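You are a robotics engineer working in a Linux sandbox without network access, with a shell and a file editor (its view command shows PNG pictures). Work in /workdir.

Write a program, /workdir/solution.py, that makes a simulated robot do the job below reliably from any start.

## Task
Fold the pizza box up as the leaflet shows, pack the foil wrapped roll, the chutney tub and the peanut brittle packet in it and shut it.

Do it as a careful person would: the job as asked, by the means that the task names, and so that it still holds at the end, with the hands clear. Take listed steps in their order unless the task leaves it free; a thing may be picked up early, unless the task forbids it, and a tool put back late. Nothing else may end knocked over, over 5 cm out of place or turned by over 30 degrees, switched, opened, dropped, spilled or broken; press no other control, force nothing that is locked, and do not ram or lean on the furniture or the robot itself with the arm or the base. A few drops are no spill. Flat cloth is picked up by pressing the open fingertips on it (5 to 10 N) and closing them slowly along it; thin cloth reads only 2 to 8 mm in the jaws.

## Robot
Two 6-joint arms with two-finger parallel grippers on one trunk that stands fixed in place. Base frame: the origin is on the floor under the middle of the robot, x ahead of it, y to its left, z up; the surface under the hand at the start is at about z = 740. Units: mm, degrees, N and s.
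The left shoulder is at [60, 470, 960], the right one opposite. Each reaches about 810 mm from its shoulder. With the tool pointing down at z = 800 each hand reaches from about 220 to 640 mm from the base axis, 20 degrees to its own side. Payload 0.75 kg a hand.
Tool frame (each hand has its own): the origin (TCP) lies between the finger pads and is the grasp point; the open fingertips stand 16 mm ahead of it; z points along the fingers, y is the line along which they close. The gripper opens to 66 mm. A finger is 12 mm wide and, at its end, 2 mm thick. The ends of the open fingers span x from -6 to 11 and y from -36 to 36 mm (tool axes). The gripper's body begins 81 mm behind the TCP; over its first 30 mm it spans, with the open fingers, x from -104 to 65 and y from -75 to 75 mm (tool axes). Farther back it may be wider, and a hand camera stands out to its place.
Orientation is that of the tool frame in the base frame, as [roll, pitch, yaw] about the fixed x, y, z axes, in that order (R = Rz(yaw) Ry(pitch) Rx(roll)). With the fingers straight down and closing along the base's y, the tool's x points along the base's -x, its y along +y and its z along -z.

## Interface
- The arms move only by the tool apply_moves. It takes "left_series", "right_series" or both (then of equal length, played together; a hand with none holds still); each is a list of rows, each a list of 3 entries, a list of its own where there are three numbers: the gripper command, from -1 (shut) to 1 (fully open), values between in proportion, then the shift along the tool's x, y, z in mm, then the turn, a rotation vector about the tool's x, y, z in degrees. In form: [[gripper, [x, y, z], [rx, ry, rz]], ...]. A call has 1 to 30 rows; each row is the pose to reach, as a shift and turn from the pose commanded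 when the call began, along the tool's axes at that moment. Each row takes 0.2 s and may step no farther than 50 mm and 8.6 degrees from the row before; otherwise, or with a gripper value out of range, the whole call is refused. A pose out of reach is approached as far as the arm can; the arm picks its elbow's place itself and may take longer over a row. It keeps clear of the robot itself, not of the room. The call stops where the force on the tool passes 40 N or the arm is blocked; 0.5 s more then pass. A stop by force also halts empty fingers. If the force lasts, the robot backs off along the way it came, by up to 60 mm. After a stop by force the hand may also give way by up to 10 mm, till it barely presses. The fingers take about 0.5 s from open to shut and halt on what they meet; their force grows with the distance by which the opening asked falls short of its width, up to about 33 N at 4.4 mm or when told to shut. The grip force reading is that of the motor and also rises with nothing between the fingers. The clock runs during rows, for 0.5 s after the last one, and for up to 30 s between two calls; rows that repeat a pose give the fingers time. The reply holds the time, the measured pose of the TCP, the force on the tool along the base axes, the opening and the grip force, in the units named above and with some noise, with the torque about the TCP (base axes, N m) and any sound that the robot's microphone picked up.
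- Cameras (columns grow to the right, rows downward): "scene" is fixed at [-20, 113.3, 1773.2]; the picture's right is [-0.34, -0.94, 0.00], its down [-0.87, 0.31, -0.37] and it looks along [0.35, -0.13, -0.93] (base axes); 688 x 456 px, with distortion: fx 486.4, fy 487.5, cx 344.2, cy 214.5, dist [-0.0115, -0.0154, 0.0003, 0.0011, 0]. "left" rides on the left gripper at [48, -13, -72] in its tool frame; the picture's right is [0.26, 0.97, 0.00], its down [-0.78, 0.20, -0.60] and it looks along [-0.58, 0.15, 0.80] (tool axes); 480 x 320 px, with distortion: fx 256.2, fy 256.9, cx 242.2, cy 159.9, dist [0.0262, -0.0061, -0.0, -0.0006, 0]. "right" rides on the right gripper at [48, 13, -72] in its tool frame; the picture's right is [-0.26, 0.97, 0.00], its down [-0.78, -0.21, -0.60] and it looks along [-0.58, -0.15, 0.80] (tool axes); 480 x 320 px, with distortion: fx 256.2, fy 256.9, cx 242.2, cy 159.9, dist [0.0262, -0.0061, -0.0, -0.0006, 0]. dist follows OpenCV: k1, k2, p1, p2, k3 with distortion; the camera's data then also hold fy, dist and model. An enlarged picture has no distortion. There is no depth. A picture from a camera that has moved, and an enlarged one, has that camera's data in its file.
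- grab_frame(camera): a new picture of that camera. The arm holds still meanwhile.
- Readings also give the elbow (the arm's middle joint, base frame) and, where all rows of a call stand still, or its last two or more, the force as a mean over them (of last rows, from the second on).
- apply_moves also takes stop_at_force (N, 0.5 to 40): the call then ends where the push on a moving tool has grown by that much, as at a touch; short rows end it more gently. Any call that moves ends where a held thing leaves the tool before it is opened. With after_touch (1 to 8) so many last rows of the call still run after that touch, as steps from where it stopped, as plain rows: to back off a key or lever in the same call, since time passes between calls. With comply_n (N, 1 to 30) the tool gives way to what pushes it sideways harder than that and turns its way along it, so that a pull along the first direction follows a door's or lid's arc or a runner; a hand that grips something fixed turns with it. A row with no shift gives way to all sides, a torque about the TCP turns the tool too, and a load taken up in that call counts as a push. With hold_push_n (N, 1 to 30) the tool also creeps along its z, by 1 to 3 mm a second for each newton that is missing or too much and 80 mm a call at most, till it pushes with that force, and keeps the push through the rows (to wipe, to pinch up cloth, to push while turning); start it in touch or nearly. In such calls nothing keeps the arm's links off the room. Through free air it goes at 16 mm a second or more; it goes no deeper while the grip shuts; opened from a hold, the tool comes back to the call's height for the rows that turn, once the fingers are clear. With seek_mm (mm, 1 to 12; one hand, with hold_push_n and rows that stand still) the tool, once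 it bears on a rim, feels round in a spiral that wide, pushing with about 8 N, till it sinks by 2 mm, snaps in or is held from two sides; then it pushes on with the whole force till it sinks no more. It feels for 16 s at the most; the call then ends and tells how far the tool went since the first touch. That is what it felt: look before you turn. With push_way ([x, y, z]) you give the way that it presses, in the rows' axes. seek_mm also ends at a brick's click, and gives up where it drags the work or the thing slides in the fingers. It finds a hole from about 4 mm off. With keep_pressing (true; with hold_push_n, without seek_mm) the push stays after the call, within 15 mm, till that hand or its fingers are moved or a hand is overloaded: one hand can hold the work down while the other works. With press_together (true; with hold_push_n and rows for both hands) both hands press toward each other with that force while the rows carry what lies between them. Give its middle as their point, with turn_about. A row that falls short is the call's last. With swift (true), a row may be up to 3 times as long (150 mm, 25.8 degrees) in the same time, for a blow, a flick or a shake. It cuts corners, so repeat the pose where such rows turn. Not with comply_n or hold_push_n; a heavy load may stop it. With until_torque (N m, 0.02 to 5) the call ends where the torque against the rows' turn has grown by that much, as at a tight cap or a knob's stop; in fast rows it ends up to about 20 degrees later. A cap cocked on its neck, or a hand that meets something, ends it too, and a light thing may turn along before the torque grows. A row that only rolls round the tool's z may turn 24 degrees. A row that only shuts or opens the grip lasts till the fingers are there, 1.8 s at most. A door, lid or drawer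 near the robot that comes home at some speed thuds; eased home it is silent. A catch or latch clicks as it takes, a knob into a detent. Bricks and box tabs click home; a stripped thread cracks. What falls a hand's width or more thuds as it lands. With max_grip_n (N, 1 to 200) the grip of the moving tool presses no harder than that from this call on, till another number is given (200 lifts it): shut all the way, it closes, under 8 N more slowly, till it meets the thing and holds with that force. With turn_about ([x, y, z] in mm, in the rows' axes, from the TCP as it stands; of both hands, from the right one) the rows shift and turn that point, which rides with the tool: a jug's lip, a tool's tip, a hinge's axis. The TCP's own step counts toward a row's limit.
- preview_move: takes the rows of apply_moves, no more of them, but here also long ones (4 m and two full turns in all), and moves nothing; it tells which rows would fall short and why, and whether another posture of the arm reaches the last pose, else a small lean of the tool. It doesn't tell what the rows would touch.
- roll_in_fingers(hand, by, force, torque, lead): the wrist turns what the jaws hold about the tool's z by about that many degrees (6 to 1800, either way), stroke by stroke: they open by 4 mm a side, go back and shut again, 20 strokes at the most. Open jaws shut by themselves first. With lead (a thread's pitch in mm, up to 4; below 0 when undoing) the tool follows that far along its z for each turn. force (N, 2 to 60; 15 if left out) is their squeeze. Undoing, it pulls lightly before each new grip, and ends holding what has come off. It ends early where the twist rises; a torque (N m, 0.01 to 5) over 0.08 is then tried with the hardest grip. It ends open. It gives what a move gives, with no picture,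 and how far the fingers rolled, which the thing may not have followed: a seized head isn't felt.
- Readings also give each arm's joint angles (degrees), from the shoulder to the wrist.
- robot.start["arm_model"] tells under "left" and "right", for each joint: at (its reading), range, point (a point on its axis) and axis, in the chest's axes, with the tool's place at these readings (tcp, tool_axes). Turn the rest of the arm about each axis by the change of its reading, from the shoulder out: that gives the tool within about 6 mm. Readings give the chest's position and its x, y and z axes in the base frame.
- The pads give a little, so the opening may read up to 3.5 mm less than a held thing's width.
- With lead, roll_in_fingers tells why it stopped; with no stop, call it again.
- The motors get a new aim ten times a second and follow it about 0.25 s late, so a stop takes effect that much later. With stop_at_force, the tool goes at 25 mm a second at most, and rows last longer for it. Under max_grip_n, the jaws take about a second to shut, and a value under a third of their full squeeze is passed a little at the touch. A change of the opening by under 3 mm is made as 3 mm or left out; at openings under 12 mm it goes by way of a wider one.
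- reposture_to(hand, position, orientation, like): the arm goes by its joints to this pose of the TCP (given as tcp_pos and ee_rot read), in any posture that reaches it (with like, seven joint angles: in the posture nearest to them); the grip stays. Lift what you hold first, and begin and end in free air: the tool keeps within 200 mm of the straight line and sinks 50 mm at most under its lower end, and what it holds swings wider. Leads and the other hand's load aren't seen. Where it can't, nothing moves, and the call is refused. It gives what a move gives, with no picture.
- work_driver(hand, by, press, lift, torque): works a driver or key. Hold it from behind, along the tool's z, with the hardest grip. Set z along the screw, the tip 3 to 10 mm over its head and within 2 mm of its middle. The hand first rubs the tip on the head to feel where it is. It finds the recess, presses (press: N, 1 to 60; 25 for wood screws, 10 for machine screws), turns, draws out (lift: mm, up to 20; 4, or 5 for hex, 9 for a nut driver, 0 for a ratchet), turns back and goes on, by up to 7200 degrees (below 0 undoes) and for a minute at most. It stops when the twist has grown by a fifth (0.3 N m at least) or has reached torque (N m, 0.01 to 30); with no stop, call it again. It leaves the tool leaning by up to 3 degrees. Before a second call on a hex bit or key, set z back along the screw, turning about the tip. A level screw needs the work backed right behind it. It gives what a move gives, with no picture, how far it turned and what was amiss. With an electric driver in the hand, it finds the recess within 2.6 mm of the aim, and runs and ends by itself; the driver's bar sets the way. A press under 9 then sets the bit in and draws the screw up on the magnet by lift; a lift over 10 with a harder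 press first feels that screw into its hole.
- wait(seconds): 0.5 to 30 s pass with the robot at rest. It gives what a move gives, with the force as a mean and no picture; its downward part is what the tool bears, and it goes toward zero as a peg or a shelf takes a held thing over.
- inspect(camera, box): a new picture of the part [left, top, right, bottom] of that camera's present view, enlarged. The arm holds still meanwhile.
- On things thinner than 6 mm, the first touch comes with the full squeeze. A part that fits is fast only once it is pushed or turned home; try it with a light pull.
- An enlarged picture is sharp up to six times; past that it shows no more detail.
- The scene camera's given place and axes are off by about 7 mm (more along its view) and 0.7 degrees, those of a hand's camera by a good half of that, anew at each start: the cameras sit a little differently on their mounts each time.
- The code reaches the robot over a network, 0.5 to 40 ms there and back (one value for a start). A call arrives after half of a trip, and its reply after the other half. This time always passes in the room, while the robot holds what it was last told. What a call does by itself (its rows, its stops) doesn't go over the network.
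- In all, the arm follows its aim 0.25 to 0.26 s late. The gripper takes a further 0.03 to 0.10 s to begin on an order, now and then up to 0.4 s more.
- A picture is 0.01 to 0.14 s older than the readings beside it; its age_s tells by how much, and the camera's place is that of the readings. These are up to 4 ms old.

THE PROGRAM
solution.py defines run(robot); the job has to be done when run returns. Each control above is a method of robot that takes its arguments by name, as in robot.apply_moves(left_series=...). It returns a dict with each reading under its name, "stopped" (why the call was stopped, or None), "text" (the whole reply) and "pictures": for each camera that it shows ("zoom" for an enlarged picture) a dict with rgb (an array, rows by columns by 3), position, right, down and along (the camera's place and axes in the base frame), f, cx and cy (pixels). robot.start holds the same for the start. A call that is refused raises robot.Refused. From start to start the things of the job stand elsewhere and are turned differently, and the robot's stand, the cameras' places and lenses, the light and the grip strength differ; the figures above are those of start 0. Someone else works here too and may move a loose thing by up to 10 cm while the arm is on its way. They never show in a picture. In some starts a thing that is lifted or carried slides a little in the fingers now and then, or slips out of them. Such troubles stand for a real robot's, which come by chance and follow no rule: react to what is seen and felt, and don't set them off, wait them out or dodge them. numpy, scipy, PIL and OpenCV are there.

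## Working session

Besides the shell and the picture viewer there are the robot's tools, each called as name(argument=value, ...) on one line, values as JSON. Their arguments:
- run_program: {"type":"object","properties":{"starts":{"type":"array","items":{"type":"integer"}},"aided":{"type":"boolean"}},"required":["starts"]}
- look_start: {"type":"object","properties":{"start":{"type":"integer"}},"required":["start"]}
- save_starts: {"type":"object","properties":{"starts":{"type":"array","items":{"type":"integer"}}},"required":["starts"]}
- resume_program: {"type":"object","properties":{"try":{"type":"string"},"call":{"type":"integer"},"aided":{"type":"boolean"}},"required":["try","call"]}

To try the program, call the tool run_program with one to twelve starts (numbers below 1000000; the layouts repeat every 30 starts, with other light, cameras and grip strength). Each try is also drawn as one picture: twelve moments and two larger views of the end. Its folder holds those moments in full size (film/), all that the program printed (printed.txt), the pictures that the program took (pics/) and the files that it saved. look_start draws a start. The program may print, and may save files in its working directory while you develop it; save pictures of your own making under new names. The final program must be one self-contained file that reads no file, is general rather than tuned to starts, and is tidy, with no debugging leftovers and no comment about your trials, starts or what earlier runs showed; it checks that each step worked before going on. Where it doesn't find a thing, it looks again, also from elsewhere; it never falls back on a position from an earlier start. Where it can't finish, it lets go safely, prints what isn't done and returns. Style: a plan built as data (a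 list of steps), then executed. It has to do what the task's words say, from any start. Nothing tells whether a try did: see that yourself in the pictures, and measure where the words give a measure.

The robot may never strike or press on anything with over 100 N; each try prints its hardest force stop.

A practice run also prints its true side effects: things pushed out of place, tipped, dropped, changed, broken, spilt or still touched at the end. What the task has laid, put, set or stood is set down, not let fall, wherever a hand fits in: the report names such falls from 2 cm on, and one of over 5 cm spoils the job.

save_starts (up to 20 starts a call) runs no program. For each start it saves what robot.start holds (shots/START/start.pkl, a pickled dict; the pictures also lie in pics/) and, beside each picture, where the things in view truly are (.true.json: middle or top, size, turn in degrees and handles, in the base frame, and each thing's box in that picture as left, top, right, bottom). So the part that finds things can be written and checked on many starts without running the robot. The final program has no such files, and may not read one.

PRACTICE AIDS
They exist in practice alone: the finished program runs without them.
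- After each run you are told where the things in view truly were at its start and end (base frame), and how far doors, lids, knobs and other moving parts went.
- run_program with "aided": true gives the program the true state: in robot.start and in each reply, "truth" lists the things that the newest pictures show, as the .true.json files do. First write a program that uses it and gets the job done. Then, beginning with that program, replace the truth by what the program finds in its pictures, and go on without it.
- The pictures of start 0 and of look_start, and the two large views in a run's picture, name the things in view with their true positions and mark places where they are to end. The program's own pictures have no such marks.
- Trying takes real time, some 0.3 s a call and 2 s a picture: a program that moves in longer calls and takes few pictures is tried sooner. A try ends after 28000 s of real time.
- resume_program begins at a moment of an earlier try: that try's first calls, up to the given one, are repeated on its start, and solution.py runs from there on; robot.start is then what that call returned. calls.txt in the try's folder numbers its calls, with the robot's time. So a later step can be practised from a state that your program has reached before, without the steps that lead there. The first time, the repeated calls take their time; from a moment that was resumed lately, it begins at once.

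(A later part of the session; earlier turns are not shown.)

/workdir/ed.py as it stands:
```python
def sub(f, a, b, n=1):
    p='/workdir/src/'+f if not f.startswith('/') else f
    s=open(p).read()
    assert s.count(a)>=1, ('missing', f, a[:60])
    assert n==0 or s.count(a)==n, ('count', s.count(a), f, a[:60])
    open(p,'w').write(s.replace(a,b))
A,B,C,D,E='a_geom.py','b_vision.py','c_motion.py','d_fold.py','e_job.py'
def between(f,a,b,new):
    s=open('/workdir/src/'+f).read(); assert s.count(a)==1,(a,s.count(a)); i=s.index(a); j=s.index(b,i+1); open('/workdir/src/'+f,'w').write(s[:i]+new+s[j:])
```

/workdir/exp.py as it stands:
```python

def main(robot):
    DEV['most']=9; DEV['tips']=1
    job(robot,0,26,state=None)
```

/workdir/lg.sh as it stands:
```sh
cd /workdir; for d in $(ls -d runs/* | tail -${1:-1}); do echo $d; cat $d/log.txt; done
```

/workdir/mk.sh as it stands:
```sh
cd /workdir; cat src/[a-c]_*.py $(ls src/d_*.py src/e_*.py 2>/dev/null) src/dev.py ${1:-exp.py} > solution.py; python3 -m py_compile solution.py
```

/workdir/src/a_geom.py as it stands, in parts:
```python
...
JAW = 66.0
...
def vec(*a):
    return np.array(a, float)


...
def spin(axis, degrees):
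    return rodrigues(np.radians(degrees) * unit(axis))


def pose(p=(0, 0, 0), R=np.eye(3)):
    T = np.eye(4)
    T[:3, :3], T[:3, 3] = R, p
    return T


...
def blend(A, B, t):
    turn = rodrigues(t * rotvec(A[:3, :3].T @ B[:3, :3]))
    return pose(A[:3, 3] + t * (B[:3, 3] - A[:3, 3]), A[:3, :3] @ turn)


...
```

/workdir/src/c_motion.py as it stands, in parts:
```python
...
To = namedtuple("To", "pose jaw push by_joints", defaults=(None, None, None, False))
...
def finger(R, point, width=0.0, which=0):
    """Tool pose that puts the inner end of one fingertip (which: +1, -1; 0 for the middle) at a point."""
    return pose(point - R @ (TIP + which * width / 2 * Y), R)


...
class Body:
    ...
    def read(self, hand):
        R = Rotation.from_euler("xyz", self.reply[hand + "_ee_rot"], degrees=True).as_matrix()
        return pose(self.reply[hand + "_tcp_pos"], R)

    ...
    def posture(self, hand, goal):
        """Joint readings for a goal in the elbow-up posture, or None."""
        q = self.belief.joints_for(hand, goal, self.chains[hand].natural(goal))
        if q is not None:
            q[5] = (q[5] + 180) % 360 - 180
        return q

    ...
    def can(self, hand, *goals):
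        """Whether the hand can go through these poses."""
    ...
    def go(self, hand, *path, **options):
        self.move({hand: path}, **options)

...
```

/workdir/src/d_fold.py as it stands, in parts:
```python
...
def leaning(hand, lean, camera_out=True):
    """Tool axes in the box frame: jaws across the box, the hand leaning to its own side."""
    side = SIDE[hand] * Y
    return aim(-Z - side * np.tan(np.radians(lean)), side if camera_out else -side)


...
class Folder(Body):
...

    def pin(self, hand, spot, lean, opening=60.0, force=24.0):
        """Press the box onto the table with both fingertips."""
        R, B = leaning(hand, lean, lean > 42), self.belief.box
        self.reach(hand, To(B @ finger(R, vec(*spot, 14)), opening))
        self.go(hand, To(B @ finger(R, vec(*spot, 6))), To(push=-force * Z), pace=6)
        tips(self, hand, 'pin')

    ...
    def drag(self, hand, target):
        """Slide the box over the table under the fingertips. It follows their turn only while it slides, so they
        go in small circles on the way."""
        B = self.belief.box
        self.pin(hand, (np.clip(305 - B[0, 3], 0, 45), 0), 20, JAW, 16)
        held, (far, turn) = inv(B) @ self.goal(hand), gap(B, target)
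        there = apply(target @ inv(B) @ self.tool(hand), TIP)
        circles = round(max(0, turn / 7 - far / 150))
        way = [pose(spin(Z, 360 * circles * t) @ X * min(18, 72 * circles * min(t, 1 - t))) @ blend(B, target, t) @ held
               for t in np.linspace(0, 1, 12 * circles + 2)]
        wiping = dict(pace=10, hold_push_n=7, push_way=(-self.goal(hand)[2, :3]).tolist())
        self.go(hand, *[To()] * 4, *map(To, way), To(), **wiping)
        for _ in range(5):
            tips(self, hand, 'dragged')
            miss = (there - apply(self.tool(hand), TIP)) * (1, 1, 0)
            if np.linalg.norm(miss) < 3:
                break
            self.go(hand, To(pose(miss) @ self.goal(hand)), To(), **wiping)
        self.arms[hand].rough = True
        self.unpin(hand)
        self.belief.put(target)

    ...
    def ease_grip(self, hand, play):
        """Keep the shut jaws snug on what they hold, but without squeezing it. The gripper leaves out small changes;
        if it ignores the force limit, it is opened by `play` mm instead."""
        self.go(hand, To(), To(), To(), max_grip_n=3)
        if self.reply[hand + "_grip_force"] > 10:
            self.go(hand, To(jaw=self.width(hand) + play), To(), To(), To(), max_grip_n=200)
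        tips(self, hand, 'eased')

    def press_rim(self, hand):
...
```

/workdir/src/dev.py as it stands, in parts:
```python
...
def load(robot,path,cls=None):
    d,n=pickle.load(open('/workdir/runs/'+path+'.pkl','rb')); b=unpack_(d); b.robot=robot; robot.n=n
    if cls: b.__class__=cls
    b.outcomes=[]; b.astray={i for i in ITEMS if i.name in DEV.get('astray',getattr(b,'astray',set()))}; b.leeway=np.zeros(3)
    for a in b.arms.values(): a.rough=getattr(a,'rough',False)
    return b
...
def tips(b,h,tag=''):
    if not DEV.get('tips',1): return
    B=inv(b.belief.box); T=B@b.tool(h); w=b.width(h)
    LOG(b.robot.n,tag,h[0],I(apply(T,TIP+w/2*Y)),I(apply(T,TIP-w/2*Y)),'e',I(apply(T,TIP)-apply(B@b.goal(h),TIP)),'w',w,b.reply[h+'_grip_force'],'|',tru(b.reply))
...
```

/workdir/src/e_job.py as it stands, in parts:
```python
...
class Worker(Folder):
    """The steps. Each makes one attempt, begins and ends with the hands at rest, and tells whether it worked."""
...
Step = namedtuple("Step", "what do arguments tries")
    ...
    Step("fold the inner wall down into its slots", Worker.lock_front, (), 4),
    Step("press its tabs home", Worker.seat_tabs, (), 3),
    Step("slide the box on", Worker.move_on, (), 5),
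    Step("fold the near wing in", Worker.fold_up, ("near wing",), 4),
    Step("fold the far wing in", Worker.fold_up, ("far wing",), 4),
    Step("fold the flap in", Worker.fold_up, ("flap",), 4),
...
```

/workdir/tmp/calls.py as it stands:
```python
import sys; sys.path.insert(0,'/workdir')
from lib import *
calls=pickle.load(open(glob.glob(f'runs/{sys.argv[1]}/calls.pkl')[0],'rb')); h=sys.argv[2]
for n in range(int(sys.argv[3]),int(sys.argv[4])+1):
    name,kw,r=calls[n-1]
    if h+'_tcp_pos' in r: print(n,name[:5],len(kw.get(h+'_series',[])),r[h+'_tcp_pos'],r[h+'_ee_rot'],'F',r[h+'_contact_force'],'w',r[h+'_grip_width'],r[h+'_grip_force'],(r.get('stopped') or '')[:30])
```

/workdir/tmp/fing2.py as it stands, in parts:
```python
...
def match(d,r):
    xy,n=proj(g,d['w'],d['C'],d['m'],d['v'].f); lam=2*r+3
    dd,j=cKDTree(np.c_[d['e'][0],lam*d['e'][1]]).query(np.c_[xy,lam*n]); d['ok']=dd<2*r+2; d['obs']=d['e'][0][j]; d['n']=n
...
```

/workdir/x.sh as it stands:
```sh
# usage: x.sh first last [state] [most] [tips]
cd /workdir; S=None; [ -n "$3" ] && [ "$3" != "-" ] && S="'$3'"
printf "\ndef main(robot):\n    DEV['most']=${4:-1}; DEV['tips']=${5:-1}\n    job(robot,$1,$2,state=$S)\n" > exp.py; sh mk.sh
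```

```bash
cd /workdir && grep -A62 "^== 14.1" runs/097_start26/log.txt | cut -c1-140
```

```text
== 14.1 fold the inner wall down into its slots (call 406, 913s)
407 look 97 375,-77,1 e3,1,-0
411 hold r 22,-63,41 -24,-63,41 e -1,-3,-4 w 45.5 0.1 | 372,-77,741 1 t0 ns=91 fs=89 front=46 ffe=86 nbe=82 fbe=83 
415 up l 27,91,37 27,57,71 e 2,3,-3 w 48.5 0.7 | 371,-77,741 1 t0 front=84 ffe=89 
416 (3, 85, 36, 0) l 27,89,35 27,51,61 e 2,1,-1 w 45.9 0.7 | 372,-78,741 1 t0 front=86 inner=90 
417 (5, 102, 33, 1) l 27,88,33 27,52,50 e 2,1,0 w 40.0 0.9 | front=88 top=3 inner=104 
418 (8, 120, 29, 3) l 27,89,29 28,56,38 e 2,0,0 w 34.0 1.0 | top=5 inner=122 
419 (12, 138, 24, 5) l 26,87,25 26,63,29 e 1,-2,1 w 24.1 1.1 | front=90 top=6 inner=139 nbe=80 
420 (25, 140, 20, 6) l 26,86,25 26,69,29 e 1,-3,5 w 17.4 15.6 | top=17 
422 shut l 25,87,25 25,79,25 e 0,-1,7 w 8.1 23.5 | 371,-77,741 1 t0 top=57 inner=122 fbe=80 
431 touch r -55,84,56 -55,84,56 e 0,0,0 w 0.4 0.1 | 371,-77,742 1 t0 top=59 
433 eased l 25,87,25 25,79,25 e 0,-1,7 w 8.5 9.4 | 372,-77,742 1 t1 
434 18 r -55,84,56 -55,84,56 e 0,1,2 w 0.0 0.0 | 371,-77,742 1 t0 top=61 inner=116 
435 23 r -55,84,56 -55,84,56 e 0,0,2 w 0.0 0.1 | 371,-77,742 1 t1 top=64 inner=113 
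436 28 r -55,84,55 -55,84,55 e 0,0,1 w 0.0 0.1 | 371,-77,742 1 t0 top=70 inner=108 
437 33 r -55,84,55 -55,84,55 e 0,0,1 w 0.0 0.1 | 
438 pressed r -55,84,55 -55,84,55 e 0,1,1 w 0.0 0.1 | 371,-77,742 1 t1 
445 touch r -55,85,56 -55,85,56 e 0,-1,0 w 0.0 0.0 | 371,-77,742 1 t0 top=63 inner=116 
447 eased l 26,88,24 26,77,24 e 1,-1,6 w 10.7 1.9 | ns=88 inner=113 
448 18 r -55,85,55 -55,85,55 e 0,-1,1 w 0.0 0.1 | top=65 
449 23 r -55,84,55 -55,84,55 e 0,-1,1 w 0.0 0.1 | top=70 inner=108 
450 28 r -55,84,55 -55,84,55 e 0,-1,1 w 0.0 0.0 | 
451 33 r -55,84,55 -55,84,55 e 0,-1,1 w 0.0 0.0 | 
452 38 r -55,84,55 -55,84,55 e 0,-1,1 w 0.0 0.0 | 
453 pressed r -55,84,55 -55,84,55 e 0,-1,1 w 0.0 0.1 | 
459 touch r -55,82,55 -55,82,55 e 0,0,-1 w 0.0 0.1 | top=63 inner=116 
461 eased l 25,87,25 25,78,25 e 0,-1,7 w 8.9 7.9 | 
462 18 r -55,82,55 -55,82,55 e 0,0,1 w 0.0 0.0 | 372,-77,742 1 t0 top=67 inner=111 
463 23 r -55,82,55 -55,82,55 e 0,0,1 w 0.0 0.0 | top=70 inner=108 
464 28 r -55,82,54 -55,82,54 e 0,0,0 w 0.0 0.1 | 
465 33 r -55,82,54 -55,82,54 e 0,0,0 w 0.0 0.0 | 
466 38 r -55,82,54 -55,82,54 e 0,0,0 w 0.0 0.1 | 
467 pressed r -55,82,54 -55,82,54 e 0,0,0 w 0.0 0.1 | 
474 touch r -55,85,56 -55,85,56 e 0,0,0 w 0.4 0.0 | top=72 
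476 eased l 25,87,25 25,78,25 e 0,-1,7 w 8.9 10.1 | top=69 inner=111 
477 18 r -55,85,56 -55,85,56 e 0,0,2 w 0.0 0.1 | inner=109 
478 23 r -55,85,55 -55,85,55 e 0,0,1 w 0.0 0.1 | 
479 28 r -55,85,55 -55,85,55 e 0,0,1 w 0.0 0.0 | 
480 33 r -55,85,55 -55,85,55 e 0,0,1 w 0.0 0.0 | 
481 38 r -55,85,55 -55,85,55 e 0,0,1 w 0.0 0.1 | 
482 pressed r -55,85,55 -55,85,55 e 0,0,1 w 0.0 0.0 | 
492 look 76/74 85/63 82/60 375,-77,1 e4,0,-0 ns=89 fs=88 front=89 top=90 inner=90 nfe=90
== 14.2 fold the inner wall down into its slots (call 492, 1075s)
493 look 79 375,-77,1 e4,0,-0
498 hold r 22,-64,40 -23,-64,40 e 0,-4,-5 w 44.4 0.1 | 372,-77,742 1 t1 ns=91 inner=79 ffe=88 nbe=76 fbe=76 
502 up l 26,90,37 26,56,71 e 1,2,-2 w 48.5 1.0 | 372,-77,743 1 t1 fs=91 front=84 top=37 ffe=89 
503 (3, 85, 36, 0) l 26,90,34 26,52,60 e 1,2,-2 w 45.9 0.7 | 372,-77,742 1 t1 nbe=74 fbe=75 
504 (5, 102, 33, 1) l 26,90,31 27,54,47 e 2,3,-3 w 40.0 0.0 | 372,-77,741 1 t0 
505 (8, 120, 29, 3) l 27,90,28 27,58,36 e 2,2,-1 w 32.2 0.5 | top=43 inner=90 
506 (12, 138, 24, 5) l 25,88,24 25,66,28 e 0,0,0 w 22.6 0.7 | front=88 top=50 inner=104 
507 (25, 140, 20, 6) l 23,87,16 23,71,20 e -2,-1,-4 w 15.5 1.7 | 372,-78,741 1 t0 front=90 top=53 inner=116 
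509 shut l 22,87,18 22,79,18 e -3,0,0 w 8.1 26.6 | 371,-76,742 1 t0 top=59 inner=121 fbe=73 
517 touch r -56,84,56 -56,84,56 e -1,0,0 w 0.0 25.7 | 373,-76,743 1 t1 nbe=72 
518 eased l 24,88,18 24,79,18 e -1,0,0 w 8.9 6.2 | 
519 18 r -56,84,55 -56,84,55 e -1,1,1 w 0.0 25.5 | 373,-75,742 1 t0 top=64 inner=115 
520 23 r -56,84,55 -56,84,55 e -1,0,1 w 0.0 25.7 | top=68 inner=112 
521 28 r -55,84,53 -55,84,53 e 0,0,-1 w 0.0 25.8 | fs=89 top=80 inner=101 
TEXT 522 ['heard: click, click']
522 33 r -55,83,53 -55,83,53 e 0,0,-1 w 0.0 25.4 | 
523 38 r -55,83,53 -55,83,53 e 0,0,-1 w 0.0 25.5 | top=83 inner=97 
524 pressed r -55,83,52 -55,83,52 e 0,-1,-2 w 0.0 25.5 | top=91 inner=90 
533 look 98/93 76/82 76/81 377,-75,1 e4,0,-0
== 15.1 press its tabs home (call 533, 1159s)
```

```bash
cd /workdir && python3 - <<'EOF'
import glob,re
for d in sorted(glob.glob('runs/086_*')+glob.glob('runs/097_*')):
    L=open(d+'/log.txt').read().split('\n'); out=[]; last=None; drag=False; step=''
    for l in L:
        m=re.match(r'== (\d+)',l)
        if m: step=m[1]
        if 'dragged' in l: drag=True
        m=re.search(r'look [\d/ ]+ (-?\d+),(-?\d+),(-?\d+)',l)
        if m:
            p=tuple(map(int,m.groups()))
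            if drag: out.append(f"[{step}]{round(((p[0]-last[0])**2+(p[1]-last[1])**2)**.5)}mm:{last[2]}>{p[2]}")
            drag=False; last=p
    print(d[5:],' '.join(out))
EOF
```

```text
086_start1 [5]95mm:-2>-2 [9]38mm:-3>-2 [10]23mm:-3>-2
086_start10 [5]226mm:-5>-2 [5]26mm:-2>-1 [12]18mm:-2>-1
086_start13 [5]143mm:26>5 [5]7mm:5>4 [9]48mm:1>2 [10]33mm:-2>-3
086_start16 [5]113mm:-11>-11 [5]9mm:-11>-7 [5]2mm:-7>-5 [8]4mm:-5>-3 [10]5mm:-5>-3
086_start17 [5]71mm:-27>-12 [5]5mm:-12>-5 [5]3mm:-5>-3 [8]7mm:-5>-2
086_start18 [5]196mm:-11>-3 [9]46mm:-3>-1 [10]35mm:-3>-4
086_start2 [5]197mm:-6>-4 [5]19mm:-4>-4 [9]12mm:-5>-4
086_start3 [5]172mm:2>0 [5]13mm:0>0 [12]19mm:-4>-3
086_start8 [5]22mm:8>4 [8]27mm:2>3
086_start9 [5]107mm:9>3 [7]16mm:3>2 [9]24mm:1>2 [10]20mm:0>0
097_start1 [5]95mm:-3>-1 [9]38mm:-4>-3 [10]29mm:-5>-5 [10]1mm:-5>-3
097_start17 [5]68mm:-27>-12 [5]3mm:-12>-6 [5]4mm:-6>-2 [9]30mm:-4>-2
097_start19 [5]191mm:-10>-6 [5]25mm:-6>-4 [8]6mm:-5>-3
097_start20 [5]108mm:-10>-4 [7]18mm:-4>-3 [9]23mm:-4>-2
097_start22 [5]99mm:10>6 [5]13mm:6>3 [9]48mm:3>3 [10]34mm:0>-1
097_start23 [5]98mm:5>-1 [14]18mm:-4>-3
097_start24 
097_start25 [5]104mm:-21>-10 [5]2mm:-10>-6 [5]1mm:-6>-3 [9]26mm:-5>-2 [10]15mm:-4>-4
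097_start26 [5]133mm:20>12 [5]14mm:12>7 [5]1mm:7>5 [9]30mm:4>4 [12]20mm:2>1
097_start27 [5]44mm:-24>-15 [5]6mm:-15>-8 [5]4mm:-8>-5 [8]6mm:-5>-3 [12]11mm:-4>-2
097_start29 [5]80mm:31>13 [5]9mm:13>8 [5]4mm:8>7 [5]2mm:7>6 [5]2mm:6>5 [5]2mm:5>5 [9]26mm:4>4 [12]16mm:1>1
097_start6 [5]100mm:-9>-3 [7]13mm:-3>-2
```

```bash
cd /workdir && cat lib.py && python3 - <<'EOF'
import sys; sys.path.insert(0,'/workdir')
from lib import *
class R: n=0
w=load(R(),'097_start24/s5',Worker); B=w.belief.box
for turn in (0,15,-15,30,45):
    T=B@finger(spin(Z,turn)@leaning('right',20,False),vec(19,0,14))
    print(turn,w.posture('right',T),w.posture('right',pose((0,0,140))@T),w.can('right',T))
print(w.chains['right'].range.T)
EOF
```

```text
import glob
exec(''.join(open(f).read() for f in sorted(glob.glob('/workdir/src/[a-e]_*.py'))+['/workdir/src/dev.py']))
import json
def things(path):
    t=json.load(open(path)); t=t['things'] if isinstance(t,dict) else t
    return {o['name']:o for o in t}
0 [ 57.1  27.5 116.    6.6  14.9 172.6] [ 57.1   9.8 110.2   4.1  38.5 175.4] False
15 [ 54.1  28.  115.   23.9  18.  139.3] [ 54.1  10.5 109.1  12.9  40.6 151.9] True
-15 [  60.1   27.7  115.6  -13.6   16.2 -151.2] [  60.1   10.1  109.7   -5.3   39.4 -160.6] True
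30 [ 51.6  29.2 112.5  31.8  24.  115.7] [ 51.6  12.2 106.7  19.3  45.1 131. ] True
45 [ 49.6  31.  108.8  33.5  31.2  98.8] [ 49.7  14.6 103.   22.9  51.2 113.1] True
[[-175. -104.    2. -175. -105. -175.]
 [ 175.   70.  178.  175.  126.  175.]]
```

```bash
cd /workdir && python3 - <<'EOF'
import glob,re
for d in sorted(glob.glob('runs/086_*')+glob.glob('runs/097_*')):
    L=open(d+'/log.txt').read().split('\n'); out=[]; on=False
    for l in L:
        m=re.match(r'== (\d+)',l)
        if m: on=m[1]=='14'
        if not on: continue
        m=re.search(r'shut l \S+,(\d+),(\d+) \S+,(\d+),(\d+) e (\S+) w (\S+)',l)
        if m: out.append(f"|z{m[2]} y{m[1]} w{m[6]}")
        m=re.search(r'eased l .* w (\S+) (\S+)',l)
        if m: out.append(f"({m[1]}/{m[2]})")
        m=re.match(r'\d+ (\d\d) r',l)
        if m: f=m[1]; out.append(f)
        if 'click' in l: out.append('C'*l.count('click'))
    print(d[5:],' '.join(out).replace('18 23 28 33 38','..38').replace('18 23 28 33','..33').replace('18 23 28','..28'))
EOF
```

```text
086_start1 |z26 y87 w8.3 ..38 ..38 ..33 |z18 y87 w8.2 ..38 ..38 ..38 |z19 y87 w8.2 ..38 ..38 ..38 |z17 y88 w8.3 ..38 ..38 CC
086_start10 |z26 y86 w8.1 ..38 ..33 ..33 |z21 y87 w7.9 ..33 CC
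086_start13 |z25 y86 w9.0 ..33 CC 38
086_start16 |z25 y86 w7.8 ..28 CC 33 38
086_start17 |z25 y86 w8.5 ..38 CC
086_start18 |z24 y86 w8.7 ..33 CC 38
086_start2 |z27 y86 w9.8 18 23 CC 28 33 38
086_start3 |z26 y87 w12.7 ..28 CC 33 38
086_start8 |z26 y86 w8.2 ..28 CC 33 38
086_start9 |z25 y86 w8.1 ..28 CC 33 38
097_start1 |z27 y87 w8.2 (9.1/4.0) ..28 CC 33 38
097_start17 |z25 y86 w7.9 (9.2/3.6) ..28 CC 33 38
097_start19 |z27 y86 w8.0 (9.1/4.2) ..28 CC 33 38
097_start20 |z23 y87 w7.9 (9.0/5.2) ..28 CC 33 38
097_start22 |z28 y86 w7.9 (9.1/4.3) ..28 CC 33 38
097_start23 |z28 y85 w8.1 (9.2/4.5) ..28 CC 33 38
097_start24 
097_start25 |z27 y86 w8.0 (9.1/4.3) ..28 CC 33 38
097_start26 |z25 y87 w8.1 (8.5/9.4) ..33 (10.7/1.9) ..38 (8.9/7.9) ..38 (8.9/10.1) ..38 |z18 y87 w8.1 (8.9/6.2) ..28 CC 33 38
097_start27 |z27 y87 w11.7 (9.4/3.8) 18 23 CC 28 33 38
097_start29 |z26 y86 w11.2 (9.0/4.3) ..33 CC 38
097_start6 |z25 y86 w7.9 (9.1/4.0) ..28 CC 33 38
```

```bash
cd /workdir && python3 - <<'EOF'
from ed import *
sub(D, '''    def pin(self, hand, spot, lean, opening=60.0, force=24.0):
        """Press the box onto the table with both fingertips."""
        R, B = leaning(hand, lean, lean > 42), self.belief.box''', '''    def pin(self, hand, spot, lean, opening=60.0, force=24.0, twist=0.0):
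        """Press the box onto the table with both fingertips."""
        R, B = spin(Z, twist) @ leaning(hand, lean, lean > 42), self.belief.box''')
sub(D, '''        B = self.belief.box
        self.pin(hand, (np.clip(305 - B[0, 3], 0, 45), 0), 20, JAW, 16)
''', '''        def suits(twist):
            on_floor = finger(spin(Z, twist) @ leaning(hand, 20, False), vec(*spot, 0))
            return self.can(hand, *[blend(B, target, t) @ on_floor for t in (0, 0.5, 1)])

        B = self.belief.box
        spot = np.clip(305 - B[0, 3], 0, 45), 0
        self.pin(hand, spot, 20, JAW, 16, next(filter(suits, (0, 20, -20, 40, -40)), 0))
''')
sub(D, "circles = round(max(0, turn / 7 - far / 150))", "circles = round(max(0, turn / 3.5 - far / 150))")
sub(E, '''    Step("press its tabs home", Worker.seat_tabs, (), 3),
    Step("slide the box on", Worker.move_on, (), 5),
''', '''    Step("slide the box on", Worker.move_on, (), 5),
    Step("press the tabs home", Worker.seat_tabs, (), 3),
''')
sub(D, '''        self.go(hand, To(), To(), To(), max_grip_n=3)
        if self.reply''', '''        self.go(hand, To(), To(), To(), max_grip_n=3)
        tips(self, hand, 'eased3')
        if self.reply[hand + "_grip_force"] > 6.5:
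            self.go(hand, To(), To(), To(), max_grip_n=1)
        if self.reply''')
EOF
sh x.sh 14 16 097_start26/s14 2 1
```

```text
(no output)
```

resume_program(try="097_start26", call=406, aided=true)

```text
start 26: the program ran to its end; ended at 1048 s after 68 calls; force stops 0; side effects: none; picture: runs/098_start26/film.png
truly, at the start (base frame, mm): pizza box middle [329.0, -214.0, 741.0], turned -160.0 degrees; foil wrapped roll middle [396.0, 201.0, 752.0], turned -18.0 degrees; pizza box inside top [329.0, -215.0, 743.0], turned -160.0 degrees; chutney tub middle [408.0, 110.0, 752.0], turned 10.0 degrees; peanut brittle packet middle [278.0, 49.0, 749.0], turned -115.0 degrees; pizza box front wall middle [290.0, -109.0, 741.0], turned to -0.0 degrees (shut 90.0, open 0.0); pizza box wall top middle [280.0, -81.0, 741.0], turned to -0.0 degrees (shut 90.0, open 0.0); pizza box left front ear middle [390.0, -71.0, 741.0], turned to -0.0 degrees (shut 90.0, open 0.0); pizza box inner wall middle [270.0, -55.0, 741.0], turned to -0.0 degrees (shut 90.0, open 0.0); pizza box left side middle [429.0, -177.0, 741.0], turned to -0.0 degrees (shut 90.0, open 0.0); pizza box right front ear middle [189.0, -146.0, 741.0], turned to -0.0 degrees (shut 90.0, open 0.0); pizza box right side middle [228.0, -251.0, 741.0], turned to -0.0 degrees (shut 90.0, open 0.0); pizza box back wall middle [368.0, -319.0, 741.0], turned to -0.0 degrees (shut 90.0, open 0.0); pizza box left back ear middle [468.0, -281.0, 741.0], turned to 0.0 degrees (shut 90.0, open 0.0); pizza box right back ear middle [267.0, -356.0, 741.0], turned to 0.0 degrees (shut 90.0, open 0.0); leaflet middle [658.0, -225.0, 873.0], turned -95.0 degrees
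truly, at the end (base frame, mm): pizza box middle [372.0, 62.0, 741.0], turned -179.0 degrees; foil wrapped roll middle [395.0, 210.0, 752.0], turned 0.0 degrees; pizza box inside top [372.0, 60.0, 743.0], turned -179.0 degrees; chutney tub middle [512.0, 215.0, 752.0], turned 9.0 degrees; peanut brittle packet middle [278.0, 212.0, 749.0], turned 180.0 degrees; pizza box lid flap middle [377.0, -259.0, 742.0], turned to 0.0 degrees (shut 90.0, open 0.0); pizza box wall top middle [371.0, 146.0, 792.0], turned to 92.6 degrees (shut 90.0, open 0.0); pizza box front wall middle [371.0, 149.0, 767.0], turned to 89.5 degrees (shut 90.0, open 0.0); pizza box inner wall middle [371.0, 142.0, 767.0], turned to 86.6 degrees (shut 90.0, open 0.0)
truly, parts that move: pizza box front wall turns from 90 (shut) to 0 (open) degrees: -0 at the start, -0.2 to 90.7 on the way, 89.5 at the end; pizza box wall top turns from 90 (shut) to 0 (open) degrees: -0 at the start, -0.5 to 94 on the way, 92.6 at the end; pizza box left front ear turns from 90 (shut) to 0 (open) degrees: -0 at the start, -13.2 to 145.7 on the way, 89.6 at the end; pizza box inner wall turns from 90 (shut) to 0 (open) degrees: -0 at the start, -0 to 142.6 on the way, 86.6 at the end; pizza box left side turns from 90 (shut) to 0 (open) degrees: -0 at the start, -0 to 141 on the way, 89.7 at the end; pizza box right front ear turns from 90 (shut) to 0 (open) degrees: -0 at the start, -16 to 144 on the way, 89.6 at the end; pizza box right side turns from 90 (shut) to 0 (open) degrees: -0 at the start, -0 to 142 on the way, 91 at the end; pizza box back wall turns from 90 (shut) to 0 (open) degrees: -0 at the start, -1.2 to 0.2 on the way, 0 at the end
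```

```bash
cd /workdir && sh lg.sh | cut -c1-140 | grep -vE "^[0-9]+ \(|^[0-9]+ (18|23) r"
```

```text
runs/098_start26
== 14.1 fold the inner wall down into its slots (call 406, 0s)
407 look 97 375,-77,1 e3,1,-0 ns=82 fs=81 front=49 top=2 inner=83 nfe=85 ffe=90 nbe=85 fbe=83
411 hold r 22,-63,41 -24,-63,41 e -1,-3,-4 w 45.1 0.0 | 371,-77,741 1 t0 ns=91 fs=90 front=46 nfe=88 ffe=87 nbe=82 fbe=83 
415 up l 27,90,37 27,56,71 e 2,2,-3 w 48.5 1.0 | 371,-78,742 1 t0 front=84 inner=83 ffe=89 
422 shut l 26,86,25 26,78,25 e 1,-1,7 w 8.1 29.4 | 371,-77,741 1 t0 top=57 inner=122 nbe=80 fbe=81 
429 touch r -54,83,56 -54,83,56 e 1,0,0 w 0.0 23.4 | 371,-77,742 1 t1 top=59 
430 eased3 l 26,87,21 26,78,21 e 1,-1,3 w 9.2 3.7 | 371,-77,742 1 t0 inner=120 
430 eased l 26,87,21 26,78,21 e 1,-1,3 w 9.2 3.7 | 
433 28 r -53,83,55 -53,83,55 e 2,0,1 w 0.0 23.4 | 371,-77,742 1 t1 top=68 inner=112 
434 33 r -53,83,55 -53,83,55 e 2,0,1 w 0.0 23.2 | top=70 
435 38 r -53,83,54 -53,83,54 e 2,0,0 w 0.0 23.5 | inner=109 
TEXT 436 ['heard: click, click']
436 pressed r -54,83,53 -54,83,53 e 1,-1,-1 w 0.0 23.7 | 372,-76,742 1 t0 top=88 inner=92 
445 look 98/94 71/66 72/66 376,-76,1 e5,0,0 ns=90 fs=90 front=90 top=90 inner=90 nfe=90
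== 15.1 slide the box on (call 445, 996s)
458 look 94 377,62,1 e5,0,-0 front=90/90 top=90/85 inner=90/95
== 16.1 press the tabs home (call 458, 1016s)
465 18 l 32,83,54 -33,82,54 e -1,-1,0 w 65.5 0.1 | 372,62,742 1 t0 top=85 inner=95 
466 23 l 32,83,54 -33,82,54 e -1,-1,0 w 65.5 0.0 | 372,62,741 1 t0 
467 28 l 32,83,54 -33,82,54 e -1,-1,0 w 65.5 0.2 | top=88 inner=92 
468 33 l 32,83,53 -33,82,53 e -1,-1,-1 w 65.5 0.0 | 
469 38 l 32,83,53 -33,82,53 e -1,-1,-1 w 65.5 0.0 | top=92 inner=89 
470 pressed l 32,83,53 -33,82,53 e -1,-1,-1 w 65.5 0.0 | top=94 inner=87 
474 look 92 376,62,1 e4,0,-0 top=90/93 inner=90/87
DONE call 474
END sim 1047.5 real 81 cpu 3
```

```bash
cd /workdir && python3 - <<'EOF'
from ed import *
sub(D, '''        tips(self, hand, 'eased3')
        if self.reply[hand + "_grip_force"] > 6.5:
            self.go(hand, To(), To(), To(), max_grip_n=1)
''', '')
EOF
for d in runs/097_*; do echo $d $(grep -E "touch r" $d/log.txt | sed -E 's/.* w ([0-9.]+) ([0-9.]+).*/\1:\2/' | tr '\n' ' '); done; python3 tmp/calls.py 097_start26 right 423 438
```

```text
runs/097_start1 0.0:0.1
runs/097_start17 0.0:0.1
runs/097_start19 0.0:23.2
runs/097_start20 0.0:12.3
runs/097_start22 0.0:25.1
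runs/097_start23 0.0:26.4
runs/097_start24
runs/097_start25 0.0:25.6
runs/097_start26 0.4:0.1 0.0:0.0 0.0:0.1 0.4:0.0 0.0:25.7
runs/097_start27 0.0:1.2
runs/097_start29 0.0:17.0
runs/097_start6 0.0:2.4
423 apply 5 [371.7, -151.0, 802.4] [-178.2, -55.1, 90.0] F [7.6, 3.3, -9.3] w 47.0 0.0 
424 apply 3 [370.7, -150.5, 881.6] [-177.8, -54.7, 89.9] F [0.1, 1.0, -5.5] w 47.0 0.1 
425 apply 30 [308.6, -99.7, 846.1] [-166.9, 11.6, -106.8] F [-3.8, -6.7, 2.6] w 6.3 0.1 
426 apply 8 [310.4, -2.8, 815.8] [-155.2, 7.7, -85.0] F [-2.5, -9.6, 3.1] w 0.7 0.1 
427 apply 1 [310.6, -2.1, 816.1] [-155.2, 7.6, -85.1] F [-2.7, -8.0, 2.3] w 0.7 0.1 
428 apply 1 [314.8, 2.7, 822.4] [-155.1, 8.4, -85.5] F [-4.2, -9.4, 1.0] w 0.7 0.0 
429 apply 1 [314.6, 0.9, 820.3] [-155.3, 8.2, -85.5] F [-0.9, -0.4, 2.6] w 0.7 0.1 
430 apply 1 [314.3, 1.1, 819.1] [-155.0, 8.1, -85.4] F [0.1, 1.5, 3.7] w 0.7 0.1 
431 apply 6 [313.5, 1.5, 810.4] [-155.0, 8.3, -85.6] F [-1.5, -3.2, 8.4] w 0.4 0.1 
432 apply 0 [313.5, 1.5, 810.4] [-155.0, 8.3, -85.6] F [-1.0, -3.8, 9.2] w 0.4 0.0 
433 apply 0 [313.4, 1.8, 810.5] [-154.9, 8.3, -85.5] F [-0.4, -3.6, 8.6] w 0.4 0.0 
434 apply 8 [313.5, 2.0, 810.1] [-154.9, 8.4, -85.6] F [-2.0, -1.7, 16.7] w 0.0 0.0 
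435 apply 7 [313.5, 1.8, 809.7] [-154.9, 8.4, -85.6] F [-1.6, -3.5, 21.8] w 0.0 0.1 
436 apply 7 [313.7, 1.7, 809.0] [-154.9, 8.3, -85.6] F [-2.3, -5.6, 27.6] w 0.0 0.1 
437 apply 7 [313.7, 1.7, 808.9] [-154.9, 8.1, -85.1] F [-2.5, -8.2, 32.3] w 0.0 0.1 
438 wait 0 [313.7, 2.0, 808.9] [-154.9, 8.1, -85.0] F [-3.9, -6.8, 32.5] w 0.0 0.1 
```

```bash
cd /workdir && sh x.sh 0 26 - 9
```

```text
(no output)
```

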